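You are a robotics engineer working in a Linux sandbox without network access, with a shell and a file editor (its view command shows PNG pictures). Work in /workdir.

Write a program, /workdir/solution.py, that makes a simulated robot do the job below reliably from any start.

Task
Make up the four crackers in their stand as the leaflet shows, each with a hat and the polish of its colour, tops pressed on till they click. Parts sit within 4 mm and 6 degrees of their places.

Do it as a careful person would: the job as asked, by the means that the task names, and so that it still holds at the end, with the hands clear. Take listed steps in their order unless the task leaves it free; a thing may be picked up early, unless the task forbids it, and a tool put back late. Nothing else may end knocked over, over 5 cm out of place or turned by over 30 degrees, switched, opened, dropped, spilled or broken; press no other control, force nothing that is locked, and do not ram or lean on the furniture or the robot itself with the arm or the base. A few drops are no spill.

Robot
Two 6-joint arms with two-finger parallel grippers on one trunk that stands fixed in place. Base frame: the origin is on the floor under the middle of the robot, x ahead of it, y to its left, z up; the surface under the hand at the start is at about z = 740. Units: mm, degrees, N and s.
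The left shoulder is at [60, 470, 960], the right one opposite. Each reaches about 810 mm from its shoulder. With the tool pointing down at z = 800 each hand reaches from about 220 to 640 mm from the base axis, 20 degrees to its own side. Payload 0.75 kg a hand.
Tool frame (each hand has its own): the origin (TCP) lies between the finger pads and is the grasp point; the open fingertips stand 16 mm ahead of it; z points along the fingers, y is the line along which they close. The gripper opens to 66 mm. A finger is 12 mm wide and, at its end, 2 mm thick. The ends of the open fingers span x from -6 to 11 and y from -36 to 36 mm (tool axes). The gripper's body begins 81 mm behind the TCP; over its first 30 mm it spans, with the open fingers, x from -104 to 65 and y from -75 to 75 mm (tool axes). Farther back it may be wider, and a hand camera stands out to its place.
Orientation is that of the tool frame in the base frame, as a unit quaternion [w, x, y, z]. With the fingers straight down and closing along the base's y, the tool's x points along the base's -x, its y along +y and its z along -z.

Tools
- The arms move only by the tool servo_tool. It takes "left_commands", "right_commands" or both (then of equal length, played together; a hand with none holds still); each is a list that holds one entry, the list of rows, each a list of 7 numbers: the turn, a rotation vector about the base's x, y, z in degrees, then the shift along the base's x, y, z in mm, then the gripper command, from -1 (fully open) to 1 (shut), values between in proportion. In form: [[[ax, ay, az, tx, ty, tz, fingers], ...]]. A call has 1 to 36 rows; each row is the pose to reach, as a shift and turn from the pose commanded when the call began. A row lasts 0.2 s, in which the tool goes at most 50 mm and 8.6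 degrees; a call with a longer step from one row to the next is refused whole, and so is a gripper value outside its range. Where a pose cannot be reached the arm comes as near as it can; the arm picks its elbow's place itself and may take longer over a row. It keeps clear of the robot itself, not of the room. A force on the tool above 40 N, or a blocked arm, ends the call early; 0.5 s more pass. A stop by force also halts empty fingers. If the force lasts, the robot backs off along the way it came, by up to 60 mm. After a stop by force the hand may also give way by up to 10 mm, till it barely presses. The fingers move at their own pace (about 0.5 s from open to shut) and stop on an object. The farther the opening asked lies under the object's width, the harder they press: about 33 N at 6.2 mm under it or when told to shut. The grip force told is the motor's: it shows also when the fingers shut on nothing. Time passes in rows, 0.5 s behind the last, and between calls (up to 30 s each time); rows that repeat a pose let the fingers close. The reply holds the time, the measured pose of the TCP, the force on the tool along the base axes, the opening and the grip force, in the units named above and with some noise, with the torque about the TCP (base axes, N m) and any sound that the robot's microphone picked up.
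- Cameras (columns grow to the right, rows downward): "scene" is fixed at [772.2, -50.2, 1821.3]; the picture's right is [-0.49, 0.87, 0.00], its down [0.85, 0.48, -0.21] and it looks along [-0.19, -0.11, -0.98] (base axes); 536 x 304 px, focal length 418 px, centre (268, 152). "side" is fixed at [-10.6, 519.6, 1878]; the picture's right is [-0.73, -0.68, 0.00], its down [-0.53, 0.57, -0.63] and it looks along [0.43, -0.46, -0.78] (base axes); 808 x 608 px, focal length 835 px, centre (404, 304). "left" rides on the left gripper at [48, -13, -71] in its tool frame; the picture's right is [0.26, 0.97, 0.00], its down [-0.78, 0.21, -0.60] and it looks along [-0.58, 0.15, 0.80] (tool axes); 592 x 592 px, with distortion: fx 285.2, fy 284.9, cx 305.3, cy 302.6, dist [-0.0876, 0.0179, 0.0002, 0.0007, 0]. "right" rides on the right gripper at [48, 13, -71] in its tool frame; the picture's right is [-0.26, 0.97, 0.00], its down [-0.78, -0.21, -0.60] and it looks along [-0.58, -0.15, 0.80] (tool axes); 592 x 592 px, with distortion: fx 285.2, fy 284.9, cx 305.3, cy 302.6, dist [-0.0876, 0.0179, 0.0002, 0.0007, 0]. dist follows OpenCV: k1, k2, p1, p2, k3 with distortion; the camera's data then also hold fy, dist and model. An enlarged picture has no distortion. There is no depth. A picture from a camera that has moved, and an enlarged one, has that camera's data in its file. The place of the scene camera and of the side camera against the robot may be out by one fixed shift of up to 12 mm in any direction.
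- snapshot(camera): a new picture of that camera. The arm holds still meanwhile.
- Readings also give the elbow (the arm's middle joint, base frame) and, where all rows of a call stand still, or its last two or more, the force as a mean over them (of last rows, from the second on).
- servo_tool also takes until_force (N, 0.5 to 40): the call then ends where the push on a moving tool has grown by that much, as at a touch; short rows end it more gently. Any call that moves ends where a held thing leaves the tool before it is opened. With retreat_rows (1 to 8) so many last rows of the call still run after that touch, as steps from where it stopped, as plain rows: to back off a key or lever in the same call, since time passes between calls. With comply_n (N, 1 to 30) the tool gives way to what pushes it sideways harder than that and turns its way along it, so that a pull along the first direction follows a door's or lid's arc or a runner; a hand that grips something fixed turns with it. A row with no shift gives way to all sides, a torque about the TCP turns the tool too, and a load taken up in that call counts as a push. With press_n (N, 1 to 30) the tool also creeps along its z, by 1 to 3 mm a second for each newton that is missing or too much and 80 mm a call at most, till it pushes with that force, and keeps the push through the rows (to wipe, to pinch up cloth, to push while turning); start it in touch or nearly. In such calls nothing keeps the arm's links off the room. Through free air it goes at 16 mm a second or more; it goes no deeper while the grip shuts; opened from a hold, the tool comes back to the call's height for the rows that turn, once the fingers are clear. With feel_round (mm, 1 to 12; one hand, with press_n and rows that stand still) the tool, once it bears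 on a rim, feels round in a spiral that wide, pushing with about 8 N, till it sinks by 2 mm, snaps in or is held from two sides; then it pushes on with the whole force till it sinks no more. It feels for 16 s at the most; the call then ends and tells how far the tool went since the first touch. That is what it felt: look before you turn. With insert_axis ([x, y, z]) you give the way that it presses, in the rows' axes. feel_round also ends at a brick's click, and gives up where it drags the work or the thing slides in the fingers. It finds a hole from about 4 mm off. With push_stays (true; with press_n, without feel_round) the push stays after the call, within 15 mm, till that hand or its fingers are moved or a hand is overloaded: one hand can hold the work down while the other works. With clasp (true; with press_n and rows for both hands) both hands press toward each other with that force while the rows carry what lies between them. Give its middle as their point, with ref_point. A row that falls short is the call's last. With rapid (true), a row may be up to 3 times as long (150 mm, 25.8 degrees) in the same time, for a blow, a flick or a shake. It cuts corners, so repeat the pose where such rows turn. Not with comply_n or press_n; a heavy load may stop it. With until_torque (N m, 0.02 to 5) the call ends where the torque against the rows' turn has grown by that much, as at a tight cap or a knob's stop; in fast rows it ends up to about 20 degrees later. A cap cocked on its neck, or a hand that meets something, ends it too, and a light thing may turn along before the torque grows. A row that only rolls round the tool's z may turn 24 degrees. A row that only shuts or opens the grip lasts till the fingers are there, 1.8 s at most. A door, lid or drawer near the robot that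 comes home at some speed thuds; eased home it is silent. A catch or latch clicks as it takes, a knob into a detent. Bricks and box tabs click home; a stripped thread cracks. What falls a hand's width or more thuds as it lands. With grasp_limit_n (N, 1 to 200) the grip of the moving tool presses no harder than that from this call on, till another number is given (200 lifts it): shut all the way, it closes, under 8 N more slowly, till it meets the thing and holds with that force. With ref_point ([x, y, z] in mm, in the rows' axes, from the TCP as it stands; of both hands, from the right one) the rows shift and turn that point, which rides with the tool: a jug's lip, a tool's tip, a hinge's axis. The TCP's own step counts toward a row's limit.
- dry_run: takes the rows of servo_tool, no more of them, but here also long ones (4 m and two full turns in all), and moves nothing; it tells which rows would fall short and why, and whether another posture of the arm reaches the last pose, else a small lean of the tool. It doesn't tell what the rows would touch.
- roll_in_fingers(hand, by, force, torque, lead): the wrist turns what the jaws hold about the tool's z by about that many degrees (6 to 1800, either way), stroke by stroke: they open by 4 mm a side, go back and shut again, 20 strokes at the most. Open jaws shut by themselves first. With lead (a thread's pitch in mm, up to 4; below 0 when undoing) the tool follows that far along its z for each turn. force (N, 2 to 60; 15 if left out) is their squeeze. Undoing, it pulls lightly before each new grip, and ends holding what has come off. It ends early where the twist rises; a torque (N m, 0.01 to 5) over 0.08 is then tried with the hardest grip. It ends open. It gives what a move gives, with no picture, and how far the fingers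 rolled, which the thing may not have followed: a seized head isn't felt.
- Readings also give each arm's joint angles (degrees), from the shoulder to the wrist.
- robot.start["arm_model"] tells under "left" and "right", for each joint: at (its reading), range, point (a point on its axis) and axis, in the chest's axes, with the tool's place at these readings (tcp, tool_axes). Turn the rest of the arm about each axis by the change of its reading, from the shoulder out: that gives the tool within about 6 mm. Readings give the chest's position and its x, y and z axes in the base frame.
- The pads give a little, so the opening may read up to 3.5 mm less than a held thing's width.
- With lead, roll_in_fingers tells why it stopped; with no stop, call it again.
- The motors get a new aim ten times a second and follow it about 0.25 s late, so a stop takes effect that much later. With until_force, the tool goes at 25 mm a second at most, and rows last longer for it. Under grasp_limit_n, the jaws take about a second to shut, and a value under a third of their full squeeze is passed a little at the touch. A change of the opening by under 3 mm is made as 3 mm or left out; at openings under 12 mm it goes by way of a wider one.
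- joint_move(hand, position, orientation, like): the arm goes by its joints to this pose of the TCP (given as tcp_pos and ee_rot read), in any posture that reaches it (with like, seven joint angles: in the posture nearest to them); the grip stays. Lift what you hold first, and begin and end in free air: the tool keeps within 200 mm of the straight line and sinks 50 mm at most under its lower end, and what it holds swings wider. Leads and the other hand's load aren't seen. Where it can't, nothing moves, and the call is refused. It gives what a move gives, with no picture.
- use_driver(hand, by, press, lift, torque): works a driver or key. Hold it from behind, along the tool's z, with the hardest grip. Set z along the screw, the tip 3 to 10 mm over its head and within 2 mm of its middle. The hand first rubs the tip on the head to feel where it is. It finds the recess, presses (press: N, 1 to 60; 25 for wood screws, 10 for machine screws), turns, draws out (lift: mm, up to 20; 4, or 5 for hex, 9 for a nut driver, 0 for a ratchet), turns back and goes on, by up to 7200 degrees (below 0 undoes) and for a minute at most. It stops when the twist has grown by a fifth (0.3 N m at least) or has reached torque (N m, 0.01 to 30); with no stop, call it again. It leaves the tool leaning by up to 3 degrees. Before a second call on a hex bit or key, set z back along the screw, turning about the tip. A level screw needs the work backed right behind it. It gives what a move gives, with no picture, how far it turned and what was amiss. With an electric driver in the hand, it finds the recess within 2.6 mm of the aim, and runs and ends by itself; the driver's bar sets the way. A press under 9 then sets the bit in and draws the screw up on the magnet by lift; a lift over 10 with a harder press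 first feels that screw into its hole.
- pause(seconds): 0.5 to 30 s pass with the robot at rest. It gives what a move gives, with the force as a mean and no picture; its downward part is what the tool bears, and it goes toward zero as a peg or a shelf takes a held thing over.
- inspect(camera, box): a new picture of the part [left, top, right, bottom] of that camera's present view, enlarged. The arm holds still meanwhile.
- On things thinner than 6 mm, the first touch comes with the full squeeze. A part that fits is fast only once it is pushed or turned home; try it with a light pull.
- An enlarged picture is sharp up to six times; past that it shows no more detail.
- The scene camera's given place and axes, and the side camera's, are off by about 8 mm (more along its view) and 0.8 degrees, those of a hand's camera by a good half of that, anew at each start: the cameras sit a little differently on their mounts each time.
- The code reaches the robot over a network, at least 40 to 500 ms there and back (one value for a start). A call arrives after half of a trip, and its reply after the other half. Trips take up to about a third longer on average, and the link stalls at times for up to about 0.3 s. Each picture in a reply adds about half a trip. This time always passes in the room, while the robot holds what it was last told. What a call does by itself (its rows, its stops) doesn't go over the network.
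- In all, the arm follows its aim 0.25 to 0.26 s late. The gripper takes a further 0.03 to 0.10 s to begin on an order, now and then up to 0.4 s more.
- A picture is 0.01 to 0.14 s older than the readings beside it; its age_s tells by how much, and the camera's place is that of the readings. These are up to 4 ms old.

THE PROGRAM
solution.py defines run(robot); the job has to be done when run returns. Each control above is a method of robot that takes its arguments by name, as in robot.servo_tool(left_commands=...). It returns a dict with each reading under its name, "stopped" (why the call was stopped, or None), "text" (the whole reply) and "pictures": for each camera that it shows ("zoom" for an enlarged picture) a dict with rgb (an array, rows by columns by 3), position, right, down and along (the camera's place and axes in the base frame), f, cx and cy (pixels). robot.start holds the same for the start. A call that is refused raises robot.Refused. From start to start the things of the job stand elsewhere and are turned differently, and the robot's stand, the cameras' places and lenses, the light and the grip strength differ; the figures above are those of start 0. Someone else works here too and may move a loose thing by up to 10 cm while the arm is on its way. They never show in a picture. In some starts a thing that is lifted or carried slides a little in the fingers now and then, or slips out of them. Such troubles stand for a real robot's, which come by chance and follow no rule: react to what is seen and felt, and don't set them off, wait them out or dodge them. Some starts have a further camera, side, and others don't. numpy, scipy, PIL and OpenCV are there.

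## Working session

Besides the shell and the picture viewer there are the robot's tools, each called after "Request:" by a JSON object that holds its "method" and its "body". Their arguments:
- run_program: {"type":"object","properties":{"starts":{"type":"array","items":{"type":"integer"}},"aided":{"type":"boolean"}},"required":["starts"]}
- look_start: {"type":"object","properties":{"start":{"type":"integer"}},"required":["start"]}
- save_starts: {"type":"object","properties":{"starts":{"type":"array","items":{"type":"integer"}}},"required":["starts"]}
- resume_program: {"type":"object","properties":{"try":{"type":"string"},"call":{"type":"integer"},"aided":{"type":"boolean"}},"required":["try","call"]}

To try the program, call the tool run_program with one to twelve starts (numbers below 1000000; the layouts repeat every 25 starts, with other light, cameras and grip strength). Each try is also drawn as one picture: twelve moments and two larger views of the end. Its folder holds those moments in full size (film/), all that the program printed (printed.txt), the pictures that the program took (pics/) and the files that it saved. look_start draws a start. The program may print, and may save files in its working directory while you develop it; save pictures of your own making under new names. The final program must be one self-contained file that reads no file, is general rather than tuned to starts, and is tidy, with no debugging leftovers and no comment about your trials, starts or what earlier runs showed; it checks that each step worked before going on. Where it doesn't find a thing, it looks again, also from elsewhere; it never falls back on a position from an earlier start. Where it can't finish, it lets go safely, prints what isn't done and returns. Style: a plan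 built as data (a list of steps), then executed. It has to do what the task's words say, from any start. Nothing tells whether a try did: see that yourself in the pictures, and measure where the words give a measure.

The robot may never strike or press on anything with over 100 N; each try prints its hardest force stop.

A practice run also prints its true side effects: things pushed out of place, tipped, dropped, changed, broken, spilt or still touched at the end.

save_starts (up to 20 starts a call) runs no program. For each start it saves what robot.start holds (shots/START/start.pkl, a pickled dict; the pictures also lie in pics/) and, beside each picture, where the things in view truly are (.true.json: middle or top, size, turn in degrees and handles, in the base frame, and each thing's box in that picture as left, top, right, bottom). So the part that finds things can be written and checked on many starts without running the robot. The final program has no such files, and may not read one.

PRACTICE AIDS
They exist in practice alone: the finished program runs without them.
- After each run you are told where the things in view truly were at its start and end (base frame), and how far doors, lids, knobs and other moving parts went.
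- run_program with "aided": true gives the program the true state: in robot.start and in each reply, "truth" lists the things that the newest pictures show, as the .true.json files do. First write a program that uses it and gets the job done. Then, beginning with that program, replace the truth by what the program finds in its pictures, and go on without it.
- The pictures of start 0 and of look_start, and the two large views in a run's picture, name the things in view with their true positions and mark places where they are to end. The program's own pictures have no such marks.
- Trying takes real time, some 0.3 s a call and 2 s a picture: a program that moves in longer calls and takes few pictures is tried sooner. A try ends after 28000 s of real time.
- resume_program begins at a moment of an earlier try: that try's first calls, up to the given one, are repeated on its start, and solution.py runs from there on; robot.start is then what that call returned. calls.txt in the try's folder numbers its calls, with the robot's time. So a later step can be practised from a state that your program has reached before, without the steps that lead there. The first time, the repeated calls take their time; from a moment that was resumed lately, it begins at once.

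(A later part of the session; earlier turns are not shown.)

```bash
cd /workdir; cat src/c_vision.py
```

```text
# -------------------------------------------------------------------------------------- vision

# How each material looks: (from, to, softness) of hue in degrees, of saturation and of brightness.
ANY = (-999, 999, 1)
LOOKS = {RED: ((-9, 10, 6), (0.5, 2, 0.3), (0.1, 2, 0.08)), GREEN: ((105, 175, 20), (0.2, 2, 0.35), (0.07, 2, 0.08)),
         GOLD: ((36, 56, 6), (0.45, 2, 0.2), (0.15, 2, 0.08)), BLUE: ((200, 255, 20), (0.2, 2, 0.35), (0.1, 2, 0.08)),
         PINK: ((-48, -5, 6), (0.25, 0.7, 0.12), (0.12, 2, 0.08)), CREAM: (ANY, (-1, 0.27, 0.12), (0.4, 2, 0.12)),
         SILVER: (ANY, (-1, 0.33, 0.16), (0.15, 2, 0.1)), BLACK: (ANY, (-1, 0.38, 0.12), (-1, 0.29, 0.14)),
         WOOD: ((28, 42, 6), (0.36, 0.75, 0.12), (0.2, 2, 0.08))}


class View:
    """A picture with its lens, and the camera's pose as the robot tells it."""

    def __init__(self, image, pose, focal, centre, distortion):
        self.image, self.pose, self.focal, self.centre, self.distortion = image, pose, focal, centre, distortion
        self.size = np.array(image.shape[1::-1])

    @classmethod
    def of(cls, picture):
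        u, _, v = np.linalg.svd(np.array([picture["right"], picture["down"], picture["along"]], float).T)
        return cls(np.asarray(picture["rgb"], np.float32), Pose(u @ v, picture["position"]),
                   np.array([picture["f"], picture.get("fy", picture["f"])]),
                   np.array([picture["cx"], picture["cy"]]) - 0.5, np.array(picture.get("dist", [0] * 5), float))

    @cached_property
    def halved(self):
        return View(cv2.pyrDown(self.image), self.pose, self.focal / 2, self.centre / 2, self.distortion)

    @cached_property
    def likeness(self):
        """For each pixel and material, how much it looks like that material (0 to 1)."""
        hue, saturation, brightness = cv2.split(cv2.cvtColor(cv2.blur(self.image, (2, 2)) / 255, cv2.COLOR_RGB2HSV))
        values = np.where(hue > 280, hue - 360, hue), saturation, brightness
        maps = np.zeros((OWN, *hue.shape), np.float32)
        for material, ranges in LOOKS.items():
            fits = [np.minimum(v - low, high - v) / soft for v, (low, high, soft) in zip(values, ranges)]
            maps[material] = np.clip(0.5 + np.minimum.reduce(fits), 0, 1)
        return maps

    @cached_property
    def slopes(self):
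        """The direction of each pixel's edge as a doubled angle, fading where there is no edge."""
        gx, gy = (cv2.Sobel(self.image, cv2.CV_32F, *d) / 8 for d in ((1, 0), (0, 1)))
        xx, xy, yy = (cv2.GaussianBlur((a * b).sum(2), (0, 0), 0.7) for a, b in ((gx, gx), (gx, gy), (gy, gy)))
        return np.stack([xx - yy, 2 * xy]) / (xx + yy + 40)

    def project(self, camera, points):
        """The pixels of points, seen by the camera at this pose."""
        local = camera.inv(points)
        x, y = np.moveaxis(np.clip(local[..., :2] / np.maximum(local[..., 2:], 1.0), -1.6, 1.6), -1, 0)
        k1, k2, p1, p2, k3 = self.distortion
        r2 = x * x + y * y
        radial = 1 + r2 * (k1 + r2 * (k2 + r2 * k3))
        return np.stack([x * radial + 2 * p1 * x * y + p2 * (r2 + 2 * x * x),
                         y * radial + 2 * p2 * x * y + p1 * (r2 + 2 * y * y)], -1) * self.focal + self.centre

    def rays(self, camera, pixels):
        flat = ((np.asarray(pixels, float) - self.centre) / self.focal).reshape(-1, 1, 2)
        flat = cv2.undistortPoints(flat, np.eye(3), self.distortion).reshape(-1, 2)
        return unit(np.c_[flat, np.ones(len(flat))]) @ camera.R.T

    def holds(self, pixels, margin=0):
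        return ((pixels >= margin) & (pixels <= self.size - 1 - margin)).all(-1)

    def lookup(self, maps, layers, pixels):
        u, v = np.moveaxis(np.clip(np.rint(pixels), 0, self.size - 1).astype(int), -1, 0)
        return maps[layers, v, u]

    def edginess(self, pixels, normals):
        """1 where the picture has an edge with this normal, -1 where it has one across it, 0 where it has none."""
        nx, ny = np.moveaxis(normals, -1, 0)
        return self.lookup(self.slopes, 0, pixels) * (nx * nx - ny * ny) + self.lookup(self.slopes, 1, pixels) * 2 * nx * ny

    def grain(self, camera, thing):
        """Millimetres to a pixel at the thing."""
        return max(camera.inv(thing.middle)[2], 0.5 * length(thing.middle - camera.p), 40) / self.focal[0]


class Outline:
    """The edges of a thing that a view ought to show, with the materials on their two sides."""

    def __init__(self, view, camera, thing, others=(), spacing=3.0):
        eye = thing.pose.inv(camera.p)
        edges = [solid.edges(eye, spacing * view.grain(camera, thing)) for solid in thing.shape.solids]
        points, tangents = (np.vstack([edge[k] for edge in edges]) for k in (0, 1))
        inside = view.holds(view.project(camera, thing.pose(points)), 3)
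        points, tangents = points[inside], tangents[inside]
        sight = thing.pose(points) - camera.p
        distance = np.linalg.norm(sight, axis=1)
        across = unit(np.cross(sight, tangents @ thing.pose.R.T))
        gap = across * (1.3 * distance / view.focal[0])[:, None]
        far, seen = trace([thing, *others], camera.p, unit(np.vstack([sight, sight - gap, sight + gap])))
        shows = far[:len(points)] > distance - 0.7
        self.sides, self.gloss = seen.reshape(3, -1)[1:, shows], 2.0 / view.grain(camera, thing)
        self.points, self.tangents, self.across = points[shows], tangents[shows], across[shows]

    def __len__(self):
        return len(self.points)

    def drawn(self, view, camera, pose):
        """Pixels and unit normals of the edges with the thing at this pose."""
        pixels = view.project(camera, pose(self.points))
        along = unit(view.project(camera, pose(self.points + 0.1 * self.tangents)) - pixels)
        normals = np.c_[along[:, 1], -along[:, 0]]
        side = view.project(camera, pose(self.points) + 0.1 * self.across) - pixels
        return pixels, normals * np.sign((normals * side).sum(1))[:, None]

    def agreement(self, view, pixels, normals):
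        """How well the colours beside these pixels (edges by candidates) suit the edges, 0 to 1."""
        a, b = self.sides[:, :, None]
        before, behind = pixels - 1.6 * normals[:, None], pixels + 1.6 * normals[:, None]
        like = [[view.lookup(view.likeness, material, at) for at in (before, behind)] for material in (a, b)]
        deeper = self.gloss * normals[:, None]  # foil mirrors its surroundings near its contour
        first = np.where(a == NOTHING, 1 - like[1][0], np.maximum(like[0][0], 0.7 * view.lookup(view.likeness, a, before - deeper)))
        second = np.where(b == NOTHING, 1 - like[0][1], np.maximum(like[1][1], 0.7 * view.lookup(view.likeness, b, behind + deeper)))
        return (0.2 + 0.8 * first) * (0.2 + 0.8 * second)

    def measure(self, view, pixels, normals, reach):
        """For each edge, how far along its normal the picture has it, and how surely (0 to 1)."""
        steps = np.arange(-np.ceil(reach) - 2, np.ceil(reach) + 3)
        line = pixels[:, None] + normals[:, None] * steps[:, None]
        along = np.c_[-normals[:, 1], normals[:, 0]][:, None]
        colours = sum(cv2.remap(view.image, (line + k * along).astype(np.float32), None, cv2.INTER_LINEAR,
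                                borderMode=cv2.BORDER_REPLICATE) for k in (-1, 0, 1)) / 3
        jump = np.linalg.norm(colours[:, 2:] - colours[:, :-2], axis=2)
        before, here, behind = jump[:, :-2], jump[:, 1:-1], jump[:, 2:]
        offset = steps[2:-2] + np.clip(0.5 * (behind - before) / np.maximum(2 * here - before - behind, 1e-3), -1, 1)
        sure = ((here >= before) & (here >= behind)) * np.clip((here - 4) / 16, 0, 1)
        sure *= self.agreement(view, line[:, 2:-2], normals)
        best = np.arange(len(pixels)), (sure * np.exp(-1.5 * (offset / reach) ** 2)).argmax(1)
        return offset[best], sure[best]

    def scores(self, view, pixels, normals):
        """For each candidate (pixels are edges by candidates), the summed likeness of what lies there to the edges."""
        edge = np.maximum(view.edginess(pixels, normals[:, None]), 0)
        return ((0.25 + 0.75 * edge) * self.agreement(view, pixels, normals) * view.holds(pixels)).sum(0)


def coarsened(view, camera, thing, grain):
    """The view, halved till a pixel is about so many millimetres at the thing."""
    while view.grain(camera, thing) < grain / 1.4:
        view = view.halved
    return view


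def search(view, camera, things, others, reach, grain):
    """The turn of the sight, within reach (mm at the things), that best suits the things, and its score."""
    view = coarsened(view, camera, things[0], grain)
    radius = int(reach / view.grain(camera, things[0])) + 1
    shifts = np.stack(np.meshgrid(*[np.arange(-radius, radius + 1.0)] * 2), -1).reshape(-1, 2)
    shifts = shifts[length(shifts) <= radius]
    total, drawn = np.zeros(len(shifts)), [np.empty((0, 2))]
    for thing in things:
        outline = Outline(view, camera, thing, [t for t in (*things, *others) if t is not thing])
        if len(outline):
            pixels, normals = outline.drawn(view, camera, thing.pose)
            total += outline.scores(view, pixels[:, None] + shifts, normals)
            drawn.append(pixels)
    drawn = np.vstack(drawn)
    if len(drawn) < 8:
        return np.eye(3), 0.0
    return swing(*view.rays(camera, [drawn.mean(0), drawn.mean(0) + shifts[total.argmax()]])), total.max() / len(drawn)


class Fit:
    """A camera and some things, moved from where they are believed till their edges lie on a picture's.

    The covariance has three shifts and three turns for the camera, then for each thing. For each
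    thing, seen counts the edge points in view, quality is the share of them that the picture's
    colours bear out, and match goes more by the share that lies on edges of any colour. Others
    and riders only hide things; the riders move with the camera.
    """

    def __init__(self, view, camera, things, covariance, others=(), grain=1.5, start=None, riders=()):
        self.camera, self.things = start or camera, [thing.at(thing.pose) for thing in things]
        prior, levels = np.linalg.inv(covariance), [view]
        while levels[-1].grain(camera, things[0]) < grain / 1.4:
            levels.append(levels[-1].halved)
        self.twists = np.r_[camera.twist_to(self.camera), np.zeros(6 * len(things))]
        for level, reaches in [(levels[-1], (5, 4))] + [(level, (3, 2.5, 2)) for level in levels[::-1]]:
            scene = [*self.things, *others, *[rider.at(self.camera @ camera.inv @ rider.pose) for rider in riders]]
            outlines = [Outline(level, self.camera, thing, [t for t in scene if t is not thing]) for thing in self.things]
            for reach in reaches:
                information, pull = self.evidence(level, outlines, reach)
                self.twists += np.linalg.solve(prior + information, pull - prior @ self.twists)
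                self.camera = camera.nudged(self.twists[:6])
                for found, thing, twist in zip(self.things, things, self.twists[6:].reshape(-1, 6)):
                    found.pose = thing.pose.nudged(twist)
        self.covariance = np.linalg.inv(prior + information)

    def evidence(self, view, outlines, reach):
        size = len(self.twists)
        information, pull = np.zeros((size, size)), np.zeros(size)
        self.seen = np.array([len(outline) for outline in outlines])
        self.quality, self.match = np.zeros((2, len(outlines)))
        for k in np.flatnonzero(self.seen):
            outline, pose = outlines[k], self.things[k].pose
            pixels, normals = outline.drawn(view, self.camera, pose)
            offset, sure = outline.measure(view, pixels, normals, reach)
            self.quality[k] = np.mean(np.minimum(2 * sure, 1) * (np.abs(offset) < 1.5))
            self.match[k] = np.mean(np.clip(2.5 * view.edginess(pixels, normals) - 1, 0, 1)) * (1 + self.quality[k]) / 2
            points = pose(outline.points)
            slope = ((view.project(self.camera, points[:, None] + 0.1 * np.eye(3)) - pixels[:, None])
                     * normals[:, None]).sum(2) / 0.1
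            jacobian = np.c_[-slope, -np.radians(np.cross(points - self.camera.p, slope)),
                             slope, np.radians(np.cross(points - pose.p, slope))]
            weighted, rows = jacobian.T * sure / (2 + (4 * offset / reach) ** 2), np.r_[:6, 6 * k + 6:6 * k + 12]
            information[np.ix_(rows, rows)] += weighted @ jacobian
            pull[rows] += weighted @ offset
        return information, pull

    @property
    def merit(self):
        """How far the first thing's fit stands out from one to chance edges."""
        return self.seen[0] ** 0.5 * (self.match[0] - 0.15)

    @property
    def overall(self):
        return self.quality @ self.seen / max(self.seen.sum(), 1)


def fit_alone(view, camera, thing, spread, others=(), grain=1.5, pivot=None):
    """The fit of one thing to a picture whose camera is known. The spread's turns are about the pivot, if one is given."""
    root = np.diag(np.r_[np.full(6, 1e-3), spread])
    if pivot is not None:
        root[6:9, 9:] = np.radians(np.cross(root[9:, 9:], thing.pose.p - pivot)).T
    return Fit(view, camera, [thing], root @ root.T, others, grain)


def slipped(grasp, along, across, turning):
    """A part's pose in the tool's frame, laid flat between the pads and then slid and turned there."""
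    axis = unit(grasp.axis * [1, 0, 1])
    offset = (grasp.p - BITE) * [1, 0, 1] + np.multiply.outer(along, axis) + np.multiply.outer(across, np.cross(Y, axis))
    turned = about(Y, turning)
    return Pose(turned @ swing(grasp.axis, axis) @ grasp.R, BITE + (turned @ offset[..., None])[..., 0])


def fit_gripped(view, camera, thing, others):
    """The fit of a part that is between the pads, within 8 mm and 8 degrees of its pose."""
    coarse, steps = coarsened(view, camera, thing, 1.2), np.linspace(-8, 8, 13)
    outline, slips = Outline(coarse, camera, thing, others), np.array(list(itertools.product(steps, steps[3:-3], steps)))
    poses = slipped(thing.pose, *slips.T)
    scores = outline.scores(coarse, coarse.project(camera, poses(outline.points)).swapaxes(0, 1),
                            outline.drawn(coarse, camera, thing.pose)[1])
    best = poses[(scores * (1 - 0.006 * length(slips))).argmax()]
    return fit_alone(view, camera, thing.at(best), [2, 0.5, 2, 1, 3, 1], others, 0.7, BITE)


def fit_mount(view, mount, opening):
    """The hand camera's true pose in the tool's frame, found from the edges of the empty fingers."""
    ends = [(FINGER[list(edge)] + opening / 2 * Y) * [1, side, 1] for side in (1, -1) for edge in FINGER_EDGES]
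    points, tangents = map(np.vstack, zip(*[along_line(a + 0.1 * (b - a), b - 0.1 * (b - a), 1.4) for a, b in ends]))
    core = np.outer(np.sign(points[:, 1]), (opening / 2 + 9) * Y) - 20 * Z
    prior, camera, bright = np.array([3, 3, 3, 0.3, 0.3, 0.3]) ** -2.0, mount, view.image.max(2)
    for reach in (45, 35, 25, 18, 12, 8, 6, 4, 3, 3):
        pixels = view.project(camera, points)
        along = unit(view.project(camera, points + 0.1 * tangents) - pixels)
        normals = np.c_[along[:, 1], -along[:, 0]]
        normals *= np.sign(((pixels - view.project(camera, core)) * normals).sum(1))[:, None]
        steps = np.arange(-reach - 3.0, reach + 4)
        line = (pixels[:, None] + normals[:, None] * steps[:, None]).astype(np.float32)
        profile = cv2.remap(bright, line, None, cv2.INTER_LINEAR, borderMode=cv2.BORDER_REPLICATE)
        rise = profile[:, 2:] - profile[:, :-2]
        before, here, behind = rise[:, 1:-3], rise[:, 2:-2], rise[:, 3:-1]
        offsets = steps[3:-3] + np.clip(0.5 * (behind - before) / np.maximum(2 * here - before - behind, 1e-3), -1, 1)
        sure = np.clip(here / 40, 0, 1) * (profile[:, :-6] < 75) * (here >= np.maximum(before, behind))
        sure *= np.exp(-(offsets / reach) ** 2) * view.holds(pixels, 4)[:, None]
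        best = np.arange(len(points)), sure.argmax(1)
        offset = offsets[best]
        jacobian = np.stack([((view.project(camera.nudged(0.01 * e), points) - pixels) * normals).sum(1) / 0.01
                             for e in np.eye(6)], 1)
        weights = sure[best] / (1 + (offset / (0.35 * reach)) ** 2)
        weighted = jacobian.T * weights
        camera = camera.nudged(np.linalg.solve(weighted @ jacobian + np.diag(prior),
                                               weighted @ offset + prior * camera.twist_to(mount)))
    return camera, float(np.mean((weights > 0.2) & (np.abs(offset) < 1)))


def stitched(tiles, low, high, grain):
    """Pictures from one place, joined into a view straight down on the table between two corners."""
    eye, size = tiles[0].pose.p, np.ceil((high - low)[::-1] / grain).astype(int)
    whole = View(np.zeros((*size[::-1], 3), np.float32), Pose(np.array([-Y, -X, -Z]).T, eye),
                 np.full(2, (eye[2] - TABLE) / grain), (high - eye[:2])[::-1] / grain, np.zeros(5))
    rays = whole.rays(whole.pose, np.stack(np.meshgrid(*map(np.arange, size)), -1)).reshape(*size[::-1], 3)
    for tile in tiles:
        pixels = tile.project(tile.pose, eye + 1000 * rays)
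        inside = tile.holds(pixels)
        whole.image[inside] = cv2.remap(tile.image, pixels.astype(np.float32), None, cv2.INTER_CUBIC)[inside].clip(0, 255)
    return whole
```

```bash
cd /workdir; cat src/c_z_find.py src/e_world.py
```

```text
# ------------------------------------------------------------------------------ finding things

# The stretch of table that the arms can reach.
NEAR_CORNER, FAR_CORNER = np.array([150.0, -860.0]), np.array([1020.0, 600.0])


def on_plane(eye, rays, height):
    return eye + rays * (height - eye[2]) / np.minimum(rays[..., 2:], -1e-3)


def in_reach(point):
    return (point[:2] > NEAR_CORNER + 30).all() and (point[:2] < FAR_CORNER - 80).all()


def on_table(thing, R):
    """The pose of a part that is turned so and touches the table, with its middle over the origin."""
    return Pose(R, (TABLE + thing.height / 2 * abs(R[2, 2]) + thing.radius * length(R[:2, 2])) * Z - R @ thing.shape.middle)


def resting_ways(thing):
    """The ways in which a part can rest on the table: first standing, then lying."""
    yaws = range(0, 180 if thing.kind == "hat" else 360, 15)
    return [on_table(thing, R) for R in [np.eye(3)] + [swing(Z, heading(yaw)) for yaw in yaws]]


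def resting_spread(thing, loose):
    """How far the pose of something that rests on the table may be out, if it is loose by so many mm."""
    turning = 0.01 if thing.kind in PARTS and not thing.lying else 1.5 * loose * 40 / thing.shape.reach
    return np.array([loose, loose, 0.2, 0.1, 0.1, turning])


def spots(view, camera, material, known, size=5.0):
    """Rays to the patches of a material in a top view that none of the known things accounts for."""
    grain = (camera.p[2] - TABLE) / view.focal[0]
    amount = cv2.GaussianBlur(view.likeness[material], (0, 0), size / grain)
    peaks = (amount > 0.12) & (amount >= cv2.dilate(amount, np.ones((3, 3))))
    pixels, kept = np.argwhere(peaks)[np.argsort(-amount[peaks]), ::-1].astype(float), np.empty((0, 2))
    if len(pixels):
        for pixel in pixels[np.isinf(trace(known, camera.p, view.rays(camera, pixels))[0])]:
            if len(kept) < 14 and (length(kept - pixel) > 4.5 * size / grain).all():
                kept = np.vstack([kept, pixel])
    return view.rays(camera, kept) if len(kept) else np.empty((0, 3))


def guesses(view, camera, thing, known):
    """Rough poses at which a top view may show the thing."""
    if thing.kind == "leaflet":
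        return [Pose(about(Z, yaw), on_plane(camera.p, ray, TABLE + 130)).shifted(-about(Z, yaw) @ [75, 0, 130])
                for ray in spots(view, camera, CREAM, known, 70) for yaw in range(-24, 25, 8)]
    if thing.kind == "stand":
        tags = [(at * X + [0, -37.5, 8], point) for colour, at in SOCKETS.items()
                for point in on_plane(camera.p, spots(view, camera, colour, known), TABLE + 8)]
        return [Pose(about(Z, bearing(q - p)), p) @ Pose(p=-a) for (a, p), (b, q) in itertools.combinations(tags, 2)
                if b[0] > a[0] and abs(length(q - p) - length(b - a)) < 20]
    return [way.shifted(on_plane(camera.p, ray, way(thing.shape.middle)[2]) * [1, 1, 0])
            for ray in spots(view, camera, thing.colour, known) for way in resting_ways(thing)]


def slid(view, camera, thing, others, reach):
    """The thing, slid over the table to where it best suits the view, and its score."""
    sight, score = search(view, camera, [thing], others, reach, min(thing.shape.reach / 16, 10))
    middle = on_plane(camera.p, sight @ (thing.middle - camera.p), thing.middle[2])
    return thing.at(thing.pose.shifted(middle - thing.middle)), score


def colouring(view, camera, thing, others):
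    """How well the picture's colours suit a thing's surfaces, 0 to 1, each material counting alike."""
    corners = view.project(camera, thing.pose(np.vstack([solid.corners for solid in thing.shape.solids])))
    pixels = np.stack(np.meshgrid(*np.linspace(corners.min(0), corners.max(0), 70).T), -1).reshape(-1, 2)
    rays = view.rays(camera, pixels)
    far, seen = trace([thing], camera.p, rays)
    shows = (far < trace(others, camera.p, rays)[0]) & view.holds(pixels)
    like = view.lookup(view.likeness, seen, pixels)
    return np.mean([like[shows & (seen == material)].mean() for material in set(seen[shows])] or 0)


def sightings(view, camera, thing, known):
    """The thing at each of the few poses at which a top view may show it, with how much speaks for that."""
    rough = [slid(view, camera, thing.at(pose), known, 0.6 * thing.shape.reach if thing.kind != "stand" else 20)
             for pose in guesses(view, camera, thing, known)]
    tried = []
    for guess, _ in sorted(rough, key=lambda pair: -pair[1]):
        alike = [t for t in tried if length(t.middle - guess.middle) < 15 and length(turn_of(t.pose.R @ guess.pose.R.T)) < 25]
        if not alike and len(tried) < 7:
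            tried.append(guess)
            seen = fit_alone(view, camera, guess, resting_spread(guess, 15), known, min(thing.shape.reach / 20, 8)).things[0]
            fit = fit_alone(view, camera, seen, [4, 4, 10, 1, 1, 0.5], known, 2)  # the camera's place is not exact
            colours = colouring(view, camera, seen, known)
            if fit.overall > 0.45 and fit.seen[0] > 20 and colours > (0.15 if thing.kind in PARTS else 0.45):
                yield seen, (fit.overall - 0.3) * fit.seen[0] ** 0.5 * (0.3 + colours)


def overlap(a, b):
    """Whether two things would be in each other."""
    small, large = sorted((a, b), key=lambda thing: thing.shape.reach)
    core = small.pose(np.linspace(0.15, 0.85, 5)[:, None] * (small.shape.high * Z - small.shape.middle * Z)
                      + small.shape.middle * [1, 1, 0.5])
    return distance(large, core).min() < 0.5 * min(small.radius, 24)


def find(view, camera, wanted, known):
    """Looks for the wanted things in a top view, the large ones first. Gives their poses by thing."""
    found, known = {}, list(known)
    for kinds in (["leaflet"], ["stand"], ["base", "top"], ["hat"], ["polish"]):
        sorts = {(thing.kind, thing.colour): thing for thing in wanted if thing.kind in kinds}
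        candidates = [sighting for thing in sorts.values() for sighting in sightings(view, camera, thing, known)]
        for seen, _ in sorted(candidates, key=lambda sighting: -sighting[1]):
            free = [t for t in wanted if (t.kind, t.colour) == (seen.kind, seen.colour) and t not in found]
            if free and in_reach(seen.middle) and not any(overlap(seen, other) for other in known if other.kind in SHAPES):
                found[free[0]] = seen.pose
                known.append(seen)
    return found


# ---------------------------------------------------------------------------- what is believed

MISSING = 0.25  # a thing with a smaller share of its edges in the picture is not where it was believed


class SceneCamera:
    """The fixed camera over the table, used through enlarged pictures joined into one top view."""

    SPREAD, GRAIN = np.array([7, 7, 9, 0.7, 0.7, 0.5]), 1.3

    def __init__(self, robot):
        self.robot, self.whole = robot, View.of(robot.start["pictures"]["scene"])
        self.errors, self.told = np.zeros(6), None

    def camera(self, errors=None):
        return self.told.nudged(self.errors if errors is None else errors)

    def nudge(self, change):
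        self.errors = self.errors + change

    def top_view(self):
        whole = self.whole
        zoom = np.clip((whole.pose.p[2] - TABLE) / whole.focal[0] / self.GRAIN, 1.5, 6)
        size = (whole.size / zoom).astype(int)
        starts = [np.linspace(0, full - part, int(np.ceil(full / (part - 3)))) for full, part in zip(whole.size, size)]
        table = np.stack(np.meshgrid(*np.linspace(NEAR_CORNER + 70, FAR_CORNER - 170, 40).T, [TABLE]), -1)
        pixels = whole.project(whole.pose, table.reshape(-1, 3))
        tiles = [View.of(self.robot.inspect(camera="scene", box=[*map(int, (*corner, *(corner + size)))])["pictures"]["zoom"])
                 for corner in np.array(list(itertools.product(*starts)), int)
                 if ((pixels > corner + 2) & (pixels < corner + size - 2)).all(1).any()]
        view = stitched(tiles, NEAR_CORNER, FAR_CORNER, self.GRAIN)
        self.told = view.pose
        return view


class World:
    """The things on the table and the errors of the arms and the camera, as one Kalman filter."""

    def __init__(self, robot):
        self.scene = SceneCamera(robot)
        self.arms = [Arm(robot, "left", 1), Arm(robot, "right", -1)]
        self.stand = Thing("stand", WOOD, Pose())
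        self.things = [Thing("leaflet", CREAM, Pose()), self.stand]
        self.things += [Thing(kind, PINK if kind == "hat" else colour, Pose()) for kind in PARTS for colour in COLOURS]
        self.known, self.rows, spreads = [], {}, []
        for item in (*self.arms, self.scene, *self.things):
            spread = getattr(item, "SPREAD", np.ones(6))
            self.rows[item] = np.arange(len(spread)) + len(spreads)
            spreads.extend(spread)
        self.covariance = np.diag(np.square(spreads))

    @property
    def lost(self):
        return [thing for thing in self.things if thing not in self.known and all(thing is not arm.held for arm in self.arms)]

    def around(self, *things):
        return [other for other in self.known if other not in things]

    def loosen(self, item, spread):
        self.covariance[self.rows[item], self.rows[item]] += np.square(spread)

    def put(self, thing, pose, spread):
        """Believes the thing to be at this pose, whatever was believed of it before."""
        thing.pose, self.known = pose, self.around(thing) + [thing]
        self.covariance[self.rows[thing]] = self.covariance[:, self.rows[thing]] = 0
        self.loosen(thing, spread)

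    def forget(self, *things):
        self.known = self.around(*things)

    def absorb(self, source, view, things, riders=()):
        """Corrects the beliefs by a picture. Gives how well it shows each thing that is in full view."""
        camera, count = source.camera(), len(source.errors)
        reads = np.zeros((6 + 6 * len(things), len(self.covariance)))
        reads[:6, self.rows[source]] = np.transpose([camera.twist_to(source.camera(source.errors + 0.01 * e)) / 0.01
                                                     for e in np.eye(count)])
        reads[6:, np.concatenate([self.rows[thing] for thing in things])] = np.eye(6 * len(things))
        prior = reads @ self.covariance @ reads.T
        others, spread = self.around(*things), np.sqrt(np.diag(prior))
        doubt = length(spread[:3]) + np.radians(length(spread[3:6])) * length(things[0].middle - camera.p)
        start = camera
        if doubt > 5 and source is not self.scene:
            sight, _ = search(view, camera, things, [*others, *riders], min(2.5 * doubt, 70), 3)
            start = Fit(view, camera, things, prior, others, 5, Pose(sight.T @ camera.R, camera.p), riders).camera
        fit = Fit(view, camera, things, prior, others, 2, start, riders)
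        verdict = {thing: match for thing, match, seen in zip(things, fit.match, fit.seen) if seen >= 30}
        agreeing = [thing for thing in things if verdict.get(thing, 1) > MISSING]
        if not any(thing in verdict for thing in agreeing):
            return verdict
        if len(agreeing) < len(things):
            return verdict | self.absorb(source, view, agreeing, riders)
        gain = self.covariance @ reads.T @ np.linalg.inv(prior)
        self.covariance -= gain @ (prior - fit.covariance) @ gain.T
        self.covariance = (self.covariance + self.covariance.T) / 2
        for item, rows in self.rows.items():
            item.nudge(gain[rows] @ fit.twists)
        return verdict

    def seek(self, view, camera, riders=()):
        """Looks for the lost things in a top view. Gives those that it finds."""
        found = find(view, camera, self.lost, [*self.known, *riders])
        for thing, pose in found.items():
            self.put(thing, pose, resting_spread(thing.at(pose), 5 if riders else 30))
        return list(found)

    def survey(self, covered):
        """With the scene camera: forgets what has left its place, and looks for all that is lost."""
        view = self.scene.top_view()
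        for thing in self.around(*covered):
            fit = fit_alone(view, self.scene.camera(), thing, resting_spread(thing, 3), self.around(thing))
            if fit.seen[0] >= 30 and fit.overall < 0.2:
                self.forget(thing)
        if self.stand not in self.known:
            self.forget(*covered)
        if self.seek(view, self.scene.camera()):
            self.absorb(self.scene, view, self.known)

    def look(self, arm, focus=(), seeking=False):
        """Takes a picture with the hand's camera and corrects the beliefs. Gives how well it shows each thing."""
        view = arm.snapshot()
        self.loosen(arm, Arm.WOBBLE * min(1, 0.3 + np.abs(arm.angles - arm.looked_from).max() / 20))
        arm.looked_from = arm.angles
        verdict = {arm.held: self.refit_held(arm, view)} if arm.held else {}
        verdict |= self.absorb_nearest(arm, view, focus)
        if seeking and self.lost:
            level = stitched([View(view.image, arm.camera(), view.focal, view.centre, view.distortion)],
                             NEAR_CORNER, FAR_CORNER, SceneCamera.GRAIN)
            found = [thing for thing in self.seek(level, level.pose, arm.riders()) if thing.kind != "leaflet"]
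            verdict |= self.absorb_nearest(arm, view, found) if found else {}
        return verdict

    def absorb_nearest(self, arm, view, focus):
        camera = arm.camera()
        shown = [thing for thing in self.known if thing.kind != "leaflet" and thing not in focus
                 and camera.inv(thing.middle)[2] > 20 and length(thing.middle - camera.p) < 600
                 and view.holds(view.project(camera, thing.middle), -60 if thing is self.stand else 0)]
        things = [*focus, *sorted(shown, key=lambda thing: length(thing.middle - camera.p) - thing.shape.reach)][:9]
        for thing in things:
            self.loosen(thing, resting_spread(thing, 0.2) * [1, 1, 0.1, 0.1, 0.1, 1])
        return self.absorb(arm, view, things, arm.riders()) if things else {}

    def height_of(self, arm, thing):
        """Looks how far a part is above where it is believed: 0 if it is about there, None if it is not to be seen."""
        self.look(arm, [thing])
        fits = [fit_alone(arm.view, arm.camera(), thing.at(thing.pose.shifted(height * Z)), [1.5, 1.5, 2, 1.5, 1.5, 0.1],
                          [*self.around(thing), *arm.riders()]) for height in range(0, 40, 4)]
        best = max(fits, key=lambda fit: fit.merit)
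        if fits[0].seen[0] < 30 or fits[0].match[0] > max(MISSING, best.match[0] - 0.1):
            return 0
        height = best.things[0].pose.p[2] - thing.pose.p[2]
        return None if best.match[0] < 0.35 else height * (height > 3.5)

    def refit_held(self, arm, view):
        """Finds how the held part lies in the fingers. Gives how well the picture shows it there."""
        around = [fingers(Pose(), arm.opening), *[thing.at(arm.pose.inv @ thing.pose) for thing in self.known]]
        fits = []
        for slide, pivot in sorted(itertools.product((0, -15, 15, -30, 30), range(-90, 91, 15)), key=length):
            fits.append(fit_gripped(view, arm.mount, arm.held.at(slipped(arm.grasp, slide, 0, pivot)), around))
            best = max(fits, key=lambda fit: fit.merit)
            if best.merit > 7 - length([slide, pivot]) / 20:
                break
        if fits[0].seen[0] < 150 and (best.seen[0] < 150 or best.merit < 4):
            return 1  # it is hidden in its host
        if best.merit < 2:
            return 0
        arm.grasp = best.things[0].pose
        return best.match[0]
```

```bash
cd /workdir; cat src/d_arm.py src/f_plan.py
```

```text
# ---------------------------------------------------------------------------------------- arms

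UPPER_ARM, CRANK, FOREARM, HAND = np.hypot(300, 59.55), np.degrees(np.arctan2(59.55, 300)), 300.0, 199.7
FLANGE = np.array([[0, 0, 1.0], [0, 1, 0], [-1, 0, 0]])
# The joint angles kept to: short of the end stops, of the stretched elbow and of the straight wrist.
LOWEST, HIGHEST = np.array([-150, -85, 24, -160, 11, -165.0]), np.array([150, 69.5, 158, 160, 118, 165.0])
SAG = np.array([0, 0.155, 0.056, 0.33, 0.155, 0])  # degrees that a joint gives way, for each unit of the hand's lever
PLAY = np.array([0.15, 0.58, 0.5, 0.26, 0.3, 0.18])  # degrees that a command must lead to overcome friction,
PLAY_BY_SAG = np.array([0, 0.46, 0, 0, 0, 0])  # and how that grows with the load
STIFFNESS = np.array([43, 265, 227, 10, 37, 10.0])  # N m per radian
WIDE_OPEN = 66.0


class Trouble(Exception):
    """A step did not go as it should."""


def links(angles):
    """The elbow, the wrist, the tool's pose and the joints' axes, seen from the shoulder."""
    q = np.moveaxis(np.asarray(angles, float), -1, 0)
    waist = about(Z, q[0])
    forearm = waist @ about(Y, q[1] + q[2] - 90)
    rolled = forearm @ about(X, q[3])
    bent = rolled @ about(Y, q[4])
    elbow = (waist @ about(Y, q[1] + CRANK))[..., 2] * UPPER_ARM
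    wrist = elbow + forearm[..., 0] * FOREARM
    axes = np.stack([waist[..., 2], waist[..., 1], waist[..., 1], rolled[..., 0], bent[..., 1], bent[..., 0]], -2)
    return elbow, wrist, Pose(bent @ about(X, q[5]) @ FLANGE, wrist + bent[..., 0] * HAND), axes


def joint_angles(tool):
    """The joint angles for tool poses seen from the shoulder; NaN where they are out of reach."""
    wrist = tool.p - tool.axis * HAND
    far, waist = length(wrist), bearing(wrist)
    with np.errstate(invalid="ignore"):
        rise = np.arcsin(wrist[..., 2] / far) + np.arccos((UPPER_ARM**2 + far**2 - FOREARM**2) / (2 * UPPER_ARM * far))
        elbow = np.degrees(np.arccos((far**2 - UPPER_ARM**2 - FOREARM**2) / (2 * UPPER_ARM * FOREARM))) + CRANK
    shoulder = 90 - np.degrees(rise) - CRANK
    m = about(Y, 90 - shoulder - elbow) @ about(Z, -waist) @ tool.R @ FLANGE.T
    hand = np.arctan2(m[..., 1, 0], -m[..., 2, 0]), np.arccos(m[..., 0, 0].clip(-1, 1)), np.arctan2(m[..., 0, 1], m[..., 0, 2])
    return np.stack([waist, shoulder, elbow, *np.degrees(hand)], -1)


def levers(angles, point=(0, 0, 0)):
    """How far a point of the tool moves, in millimetres, for a degree of each joint."""
    elbow, wrist, tool, axes = links(angles)
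    return np.radians(np.cross(axes, tool(point) - [0 * elbow, 0 * elbow, elbow, wrist, wrist, wrist]))


def within_limits(angles):
    return ((angles >= LOWEST) & (angles <= HIGHEST)).all(-1)


def hand_pose(position, azimuth, tilt):
    """The tool pointing down, then tilted toward the azimuth."""
    return Pose(about(Z, azimuth) @ about(Y, 180 - tilt), position)


class Arm:
    """One arm: what it reads, what it is told, and how far both lie from the truth."""

    # The spread of its hidden errors: of the joints' zeros, of its stand's pose and of the tool's pose.
    SPREAD = np.array([2, 1, 1.5, 3, 2, 1.5] + [4, 4, 3, 0.5, 0.5, 0.3] + [1, 1, 1.5, 0.3, 0.3, 0.3])

    # What these errors leave unexplained between one posture and another, put down to the tool's pose.
    WOBBLE = np.array([0.0] * 12 + [0.6, 0.6, 0.6, 0.15, 0.15, 0.15])

    def __init__(self, robot, name, side):
        self.robot, self.name, self.side = robot, name, side
        self.shoulder, self.mirror = np.array([60, 470 * side, 960.0]), np.array([-side, 1, 1, -side, 1, -side])
        self.errors, self.more_sag, self.more_play = np.zeros(18), np.zeros(6), np.zeros(6)
        self.held, self.grasp, self.grip, self.clicked = None, None, WIDE_OPEN, False
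        self.parked = np.array([50.0 * side, -45, 120, 0, 65, 0])
        self.read(robot.start)
        self.aim, self.looked_from = self.command(self.angles), self.angles
        self.view, self.pictures = View.of(robot.start["pictures"][name]), 1
        self.told_mount = self.reading.inv @ self.view.pose
        self.mount, self.mount_quality = fit_mount(self.view, self.told_mount, self.opening)

    def read(self, reply):
        w, x, y, z = reply[f"{self.name}_ee_rot"]
        self.angles = np.delete(reply[f"{self.name}_joint angles"], 2) * self.mirror
        self.note(Pose(Rotation.from_quat([x, y, z, w]).as_matrix(), reply[f"{self.name}_tcp_pos"]), 0.03)
        self.opening = reply[f"{self.name}_opening"]
        self.force = np.array(reply.get(f"{self.name}_mean force", reply[f"{self.name}_force"]))

    def note(self, reading, doubt=0.3):
        """Refines the joint angles, known to so many degrees, by a reading of the tool's pose."""
        _, _, tool, axes = links(self.angles)
        slopes = np.c_[levers(self.angles), axes]
        weighted = slopes / np.array([0.1, 0.1, 0.1, 0.05, 0.05, 0.05]) ** 2
        self.reading = reading
        self.angles = self.angles + np.linalg.solve(weighted @ slopes.T + np.eye(6) / doubt**2,
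                                                    weighted @ tool.shifted(self.shoulder).twist_to(reading))

    def snapshot(self):
        """A picture from the hand's camera. Its place tells whether the arm has crept since the last reading."""
        reply = self.robot.snapshot(camera=self.name)
        self.view, self.pictures = View.of(reply["pictures"][self.name]), self.pictures + 1
        self.listen(reply)
        self.told_mount = self.told_mount.nudged(self.told_mount.twist_to(self.reading.inv @ self.view.pose) / self.pictures)
        self.note(self.view.pose @ self.told_mount.inv)
        return self.view

    def listen(self, reply):
        self.clicked |= any(sound in str(reply.get("heard")) for sound in ("snap", "click"))

    def frames(self, errors=None):
        errors = self.errors if errors is None else errors
        return errors[:6], Pose(p=self.shoulder).nudged(errors[6:12]), Pose().nudged(errors[12:])

    def pose_at(self, angles, errors=None):
        """Where the tool truly is when the joints read so."""
        zeros, stand, tool = self.frames(errors)
        return stand @ links(angles + zeros)[2] @ tool

    def angles_for(self, pose):
        zeros, stand, tool = self.frames()
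        return joint_angles(stand.inv @ pose @ tool.inv) - zeros

    @property
    def pose(self):
        return self.pose_at(self.angles)

    def camera(self, errors=None):
        return self.pose_at(self.angles, errors) @ self.mount

    def nudge(self, change):
        self.errors = self.errors + change

    @property
    def holding(self):
        return self.grip == 0 and self.opening > 6

    def riders(self):
        """The fingers and what they hold, where they are now."""
        return [fingers(self.pose, self.opening)] + ([self.held.at(self.pose @ self.grasp)] if self.held else [])

    def command(self, angles, way=0):
        """What the joints must be told to end at these angles, coming each its way (-1 or 1), or to rest there (0)."""
        sag = -SAG * levers(angles, -80 * Z)[:, 2]
        return angles - sag - self.more_sag + way * (PLAY + PLAY_BY_SAG * np.abs(sag) + self.more_play)

    def heed(self, reply, aim):
        self.read(reply)
        self.listen(reply)
        self.aim = self.angles if reply["stopped"] else aim
        if reply["stopped"]:
            raise Trouble(f"the {self.name} arm was stopped: {reply['stopped']}")
        if "out of reach" in reply["text"]:
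            raise Trouble(f"the {self.name} arm fell short")

    def send(self, aims, **options):
        """Commands these joint angles, one row each."""
        for first in range(0, len(aims), 36):
            origin, batch = links(self.aim)[2], aims[first:first + 36]
            twists = [origin.twist_to(links(aim)[2]) for aim in batch]
            rows = [[*map(float, twist[3:]), *map(float, twist[:3]), 1 - 2 * self.grip / WIDE_OPEN] for twist in twists]
            self.heed(self.robot.servo_tool(**{f"{self.name}_commands": [rows]}, **options), batch[-1])

    def step(self, change):
        """Turns some joints a little and lets the others rest. This ends more exactly than rows do."""
        aim = self.command(self.angles + change, np.sign(change))
        tool = links(aim)[2].shifted(self.shoulder)
        self.heed(self.robot.joint_move(hand=self.name, position=tool.p.tolist(),
                                        orientation=np.roll(Rotation.from_matrix(tool.R).as_quat(), 1).tolist(),
                                        like=np.insert(aim * self.mirror, 2, 0).tolist()), aim)

    def rest(self):
        """Tells the arm to stay where it is, whatever it was told before."""
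        self.read(self.robot.pause(seconds=0.5))
        with suppress(Trouble, self.robot.Refused):
            self.step(np.zeros(6))

    def follow(self, path, pace=40.0):
        """Moves the joints along a path, taking up their play wherever they start or turn back."""
        aims = [self.aim]
        for start, goal in zip([self.angles, *path], path):
            way = np.sign(goal - start) * (np.abs(goal - start) > 0.05)
            if np.abs(aims[-1] - self.command(start, way)).max() > 0.25:
                aims += between(aims[-1], self.command(start, way), 45)
            aims += between(aims[-1], self.command(goal, way), pace)
        self.send(aims[1:] + aims[-1:])
        if pace > 30:
            miss = np.clip(self.angles - goal, -0.4, 0.4) * (np.abs(goal - start) > 3)
            self.more_sag, self.more_play = self.more_sag + 0.08 * miss, self.more_play - 0.08 * way * miss

    def move(self, pose, pace=12.0):
        """Moves the tool along a straight line."""
        start, twist = self.pose, self.pose.twist_to(pose)
        shares = np.linspace(0, 1, int(length(twist[:3]) / 25) + 2)[1:]
        path = [self.angles_for(start.nudged(share * twist)) for share in shares]
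        if not (np.abs(np.diff([self.angles, *path], axis=0)) < 60).all():
            raise Trouble(f"the {self.name} arm cannot go straight to where it should")
        self.follow(path, pace)

    def wiggle(self, point, radius, down):
        """Circles a point of the tool sideways, with the shoulder bearing down by so many millimetres more."""
        slopes = levers(self.angles, point)
        light = np.array([0.1, 0, 0.3, 1, 1, 0])
        solve = light[:, None] * np.linalg.pinv((slopes * light[:, None]).T, 0.1)
        aim, aims = self.aim - np.eye(6)[1] * down / slopes[1, 2], []
        for angle in range(0, 720, 45):
            way = np.tanh(3 * solve @ heading(angle + 90) * length(slopes))
            aims.append(aim + solve @ heading(angle) * radius * min(1, 0.5 + angle / 720) + PLAY * way)
        self.send(aims + [aim] * 2)

    def set_grip(self, opening, force=200):
        self.grip = opening
        self.send([self.aim] * 2, grasp_limit_n=force)

    def bear(self, angles, force, squeeze):
        """Pushes with about this force against what holds the joints at these angles."""
        give = np.degrees(np.degrees(levers(angles) @ force) / 1000 / STIFFNESS)
        aim = self.command(angles, np.clip(give / PLAY, -1, 1)) + give
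        self.send(between(self.aim, aim, 8) + [aim] * 2, grasp_limit_n=squeeze)


def between(start, goal, pace):
    """Even steps from one set of joint angles to another, short enough for a row."""
    probe = links(np.linspace(start, goal, 9))[2]
    turns = np.linalg.norm(turn_of(probe.R[1:] @ probe.R[:-1].swapaxes(1, 2)), axis=1)
    count = max(8 * length(np.diff(probe.p, axis=0)).max() / pace, 8 * turns.max() / min(7.5, pace / 3),
                np.abs(goal - start).max() / 9)
    return list(np.linspace(start, goal, int(count) + 2)[1:])


# ------------------------------------------------------------------------------------ planning


@dataclass(frozen=True)
class Handling:
    """How a kind of part is held, and how it goes into its host. Heights in the stand count from a socket's floor."""

    bites: tuple  # heights on the part at which it may be gripped; only the first does for fitting it
    width: float  # its width there
    squeeze: float
    host: str
    seat: float  # where its lower end comes to rest
    mouth: float  # where it enters its host
    hover: float  # the height at which it is brought there
    drop: float  # about how far over its seat it is let go, so that the fingers stay off the host


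HANDLING = {"base": Handling((77, 95), 48, 12, "stand", 0, 26, 54, 0),
            "hat": Handling((41,), 34, 8, "base", 66, 102, 130, 8),
            "polish": Handling((58,), 15, 12, "hat", 66, 114, 142, 4),
            "top": Handling((36, 14, 102, 110), 47, 14, "base", 88.7, 102, 152, 0)}
BACK_OFF, LIFT = 55.0, 35.0
CRUISE = TABLE + 110  # long ways keep over anything loose, wherever it may have got to
TRUNK = Thing("trunk", BLACK, Pose(), Shape(slab((-200, -700, 500), (183, 700, 846), BLACK)))


def packed(low, high, radius=11.0):
    """Spheres that cover the faces of a box."""
    axes = [np.linspace(a + 0.7 * radius, b - 0.7 * radius, int((b - a) / (1.9 * radius)) + 1) for a, b in zip(low, high)]
    return [(*point, radius) for point in itertools.product(*axes) if any(v in (a[0], a[-1]) for v, a in zip(point, axes))]


HAND_BODY = np.array(packed((-20, -76, -104), (20, 76, -75)) + packed((-115, -27, -142), (-58, 27, -92))
                     + packed((-42, -26, -140), (22, 26, -100)) + [(0, 0, z, 34) for z in (-150, -175, -200)])
CAMERA_BODY = np.array([(52, -13, -82, 17), (38, -10, -92, 13), (24, -6, -100, 13)])
FINGER_SKIN = np.vstack([np.linspace(FINGER[i], FINGER[j], 6) for i, j in ((0, 3), (2, 4), (1, 6), (2, 8))]
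                        + [FINGER[5:], FINGER[[5, 6, 7]] / 2 + FINGER[[8, 7, 8]] / 2])


def finger_skin(opening):
    return np.vstack([(FINGER_SKIN + opening / 2 * Y) * [1, side, 1] for side in (1, -1)])


def part_spheres(thing):
    """Small spheres on a part's skin, in its own frame."""
    heights = np.linspace(4, thing.height - 4, int(thing.height / 16) + 2)
    return np.array([(*(heading(a) * (thing.radius - 4) + h * Z), 4.5) for a in range(0, 360, 30) for h in heights])


def gaps(centres, radii, things, floor):
    """For each row of spheres, how near it comes to the floor and the things (40 at the most)."""
    gap = np.minimum((centres[..., 2] - radii).min(1) - floor, 40)
    for thing in things:
        near = np.nonzero(((centres - thing.middle) ** 2).sum(-1) < (thing.shape.reach + 25 + radii) ** 2)
        np.minimum.at(gap, near[0], distance(thing, centres[near]) - radii[near[1]])
    return gap


def clearance(arm, angles, opening, things, touchable=(), load=None, floor=TABLE):
    """How near the arm comes to anything at each set of angles.

    The fingers and the load, a part given in the tool's frame, may touch the touchable things.
    """
    tool, (elbow, wrist, _, _) = arm.pose_at(angles), links(angles + arm.errors[:6])
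    body, things = np.vstack([HAND_BODY, CAMERA_BODY * [1, arm.side, 1, 1]]), [*things, TRUNK]
    forearm = arm.shoulder + wrist[:, None] + (elbow - wrist)[:, None] * np.linspace(0.1, 0.8, 6)[:, None]
    gap = gaps(np.hstack([tool(body[:, :3]), forearm]), np.r_[body[:, 3], np.full(6, 42)], things, floor)
    skin, others = finger_skin(opening), [thing for thing in things if thing not in touchable]
    gap = np.minimum(gap, gaps(tool(skin), np.zeros(len(skin)), others, floor - 3))
    if load:
        spheres = part_spheres(load)
        gap = np.minimum(gap, gaps(tool(load.pose(spheres[:, :3])), spheres[:, 3], others, floor))
    return gap


def route(arm, goal, things):
    """A path of joint angles to the goal that keeps clear of the things, going up and in where it has to."""
    load = arm.held and arm.held.at(arm.grasp)
    if not np.isfinite(goal).all():
        raise Trouble(f"the {arm.name} arm does not reach there")

    def room(a, b, floor=TABLE):
        return clearance(arm, np.array([a, *between(a, b, 14)]), max(arm.grip, arm.opening), things, (), load, floor)

    def detours(end, slack):
        need = min(room(end, end).min() - 2, 16)
        vias = [np.clip(end + [0, -lift - 0.9 * fold, fold, 0, 0, 0], LOWEST - 10, HIGHEST + 5)
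                for lift in (0, 5, 12, 22, 35) for fold in (0, 10, 25)]
        rooms = [(room(end, via).min(), via) for via in vias if room(via, via, CRUISE).min() >= 22]
        need = min(need, max([need - slack, *[gap for gap, _ in rooms]]))
        return [via for gap, via in rooms if gap >= need]

    def effort(path):
        return sum(np.abs((b - a) * [1, 1.5, 1, 0.3, 0.3, 0.2]).max() for a, b in zip([arm.angles, *path], path))

    for path in sorted(([a, b, goal] for a, b in itertools.product(detours(arm.angles, 20), detours(goal, 3))), key=effort):
        if room(*path[:2], CRUISE).min() >= 22:
            return [b for a, b in zip([arm.angles, *path], path) if np.abs(b - a).max() > 0.01]
    raise Trouble(f"the {arm.name} arm has no free way")


def grasps(kind):
    """The ways to hold a part, as its pose in the tool's frame; what speaks against each; which do for fitting it."""
    bites, tilts = HANDLING[kind].bites, (0, 15, 30, 40, 48, 55, 62, 69, 76, 83, 90, 100, 110, 120, 130, 140, 150)
    ways = [way for way in itertools.product(bites, (0, 7), tilts, (0, 180)) if kind != "top" or way[0] > 60 or way[2] >= 40]
    bite, shallow, tilt, flip = np.array(ways, float).T
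    poses = (hand_pose(np.outer(bite, Z), 0, tilt) @ Pose(about(Z, flip), -about(Z, flip) @ BITE - np.outer(shallow, Z))).inv
    costs = 2.5 * (flip > 0) + 0.3 * np.searchsorted(np.sort(np.abs(np.subtract(bites, bites[0]))), np.abs(bite - bites[0]))
    return poses, costs + 0.6 * shallow + (tilt / 90) ** 2, (bite == bites[0]) & (shallow == 0)


def wide_enough(kind):
    return min(HANDLING[kind].width + 18, 62)


@dataclass(eq=False)
class Station:
    """A pose at which a part is taken up or put down, with what is around it there."""

    pose: Pose
    around: list
    hosts: tuple = ()
    rise: float = LIFT  # how far straight up it has to go from there

    def rate(self, arm, thing, grasp):
        """For each grasp: what speaks against using it here, and the tool's pose at the best spin about the part."""
        spins = Pose(about(Z, np.arange(0, 360, 6)))
        tools = self.pose @ spins[None] @ grasp.inv[:, None]
        stops = np.stack([arm.angles_for(tools.shifted(shift)) for shift in (0, -BACK_OFF * tools.axis, self.rise * Z)], 2)
        able = within_limits(stops).all(2) & (np.ptp(stops, axis=2).max(2) < 50) & (tools.axis[..., 2] < -0.1)
        strain = np.maximum((LOWEST + [0, 0, 23, 60, 21, 20] - stops) / [9, 9, 20, 60, 14, 20], 0) ** 2
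        strain += np.maximum((stops - HIGHEST + [0, 6, 25, 60, 15, 20]) / [9, 3, 20, 60, 15, 20], 0) ** 2
        cost, here = np.full(able.shape, np.inf), thing.at(self.pose)
        if able.any():
            gap = clearance(arm, stops[able].reshape(-1, 6), wide_enough(thing.kind), [*self.around, here], [here, *self.hosts])
            gap = gap.reshape(-1, 3).min(1)
            cost[able] = np.where(gap > 2, strain[able].sum(2).max(1) + (np.maximum(16 - gap, 0) / 6) ** 2, np.inf)
        best = cost.argmin(1)
        return cost.min(1), tools[np.arange(len(best)), best]


def free_places(arms, thing, around, count, ways):
    """Stations for a part that rests in these ways, at the table's roomiest places within easy reach."""
    grid = np.stack(np.meshgrid(np.arange(290.0, 620, 15), np.arange(-600.0, 400, 15), [TABLE + 20]), -1).reshape(-1, 3)
    girth = thing.height / 2 if thing.at(ways[0]).lying else thing.radius
    room = np.min([distance(other, grid) for other in (*around, TRUNK)], 0) - girth
    far = np.array([length(grid - arm.shoulder) for arm in arms])
    merit = np.minimum(room, 70) - np.maximum(far.max(0) - 650, 0) / 8 - np.maximum(far.min(0) - 600, 0) / 3
    points = []
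    for k in np.argsort(-merit):
        if room[k] > 18 and len(points) < count and all(length(grid[k] - point) > 70 for point in points):
            points.append(grid[k])
    return [Station(way.shifted(point * [1, 1, 0]), around) for point in points for way in ways]


@dataclass
class Carry:
    """One arm takes a part to a station."""

    thing: Thing
    arm: Arm
    pick: Pose  # the tool's pose at the part
    rise: float  # how far straight up it lifts the part
    station: Station
    cost: float  # of the part's whole way to its goal


class Planner:
    """Finds how to take one part from its station to a goal, by way of free places on the table if need be."""

    RELAY = 4.0

    def __init__(self, arms, thing, source, goal):
        self.arms, self.thing, self.source, self.goal = arms, thing, source, goal
        self.grasps, self.grasp_costs, fitting = grasps(thing.kind)
        self.costs, self.tools = {}, {}
        self.rate(source, np.ones_like(fitting))
        self.rate(goal, fitting)

    def rate(self, station, wanted):
        """Notes, for each arm and wanted grasp, the cost and the tool's pose at a station."""
        costs, self.tools[station] = zip(*[station.rate(arm, self.thing, self.grasps[wanted]) for arm in self.arms])
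        self.costs[station] = np.full((len(self.arms), len(wanted)), np.inf)
        self.costs[station][:, wanted] = costs

    def chain(self, *relays):
        """The first carry of the way through these stations."""
        stations = self.source, *relays, self.goal
        legs = [self.costs[a] + self.costs[b] + self.grasp_costs for a, b in zip(stations, stations[1:])]
        side, k = np.unravel_index(legs[0].argmin(), legs[0].shape)
        cost = sum(leg.min() for leg in legs) + self.RELAY * len(relays)
        return Carry(self.thing, self.arms[side], self.tools[self.source][side][k], self.source.rise, stations[1], cost)

    def first_carry(self, keep_off=(), direct=True):
        """The first carry of the cheapest way, whose relays keep off some further things."""
        best, relays, ways = self.chain(), [], resting_ways(self.thing)
        if not direct:
            best.cost = np.inf
        ends = np.array([self.costs[self.source], self.costs[self.goal]])
        least = ends.min((1, 2)).sum()
        for count, resting, bearable in ((10, ways[:1], 6), (3, ways[1::4], 10))[:1 + self.thing.lying]:
            for relay in free_places(self.arms, self.thing, [*self.source.around, *keep_off], count, resting):
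                if best.cost > least + bearable + 0.3 * len(relays):
                    self.rate(relay, np.isfinite(ends).any((0, 1)))
                    relays.append(relay)
                    best = min(best, self.chain(relay), key=lambda carry: carry.cost)
        return min([best, *[self.chain(*pair) for pair in itertools.permutations(relays, 2)]], key=lambda carry: carry.cost)
```

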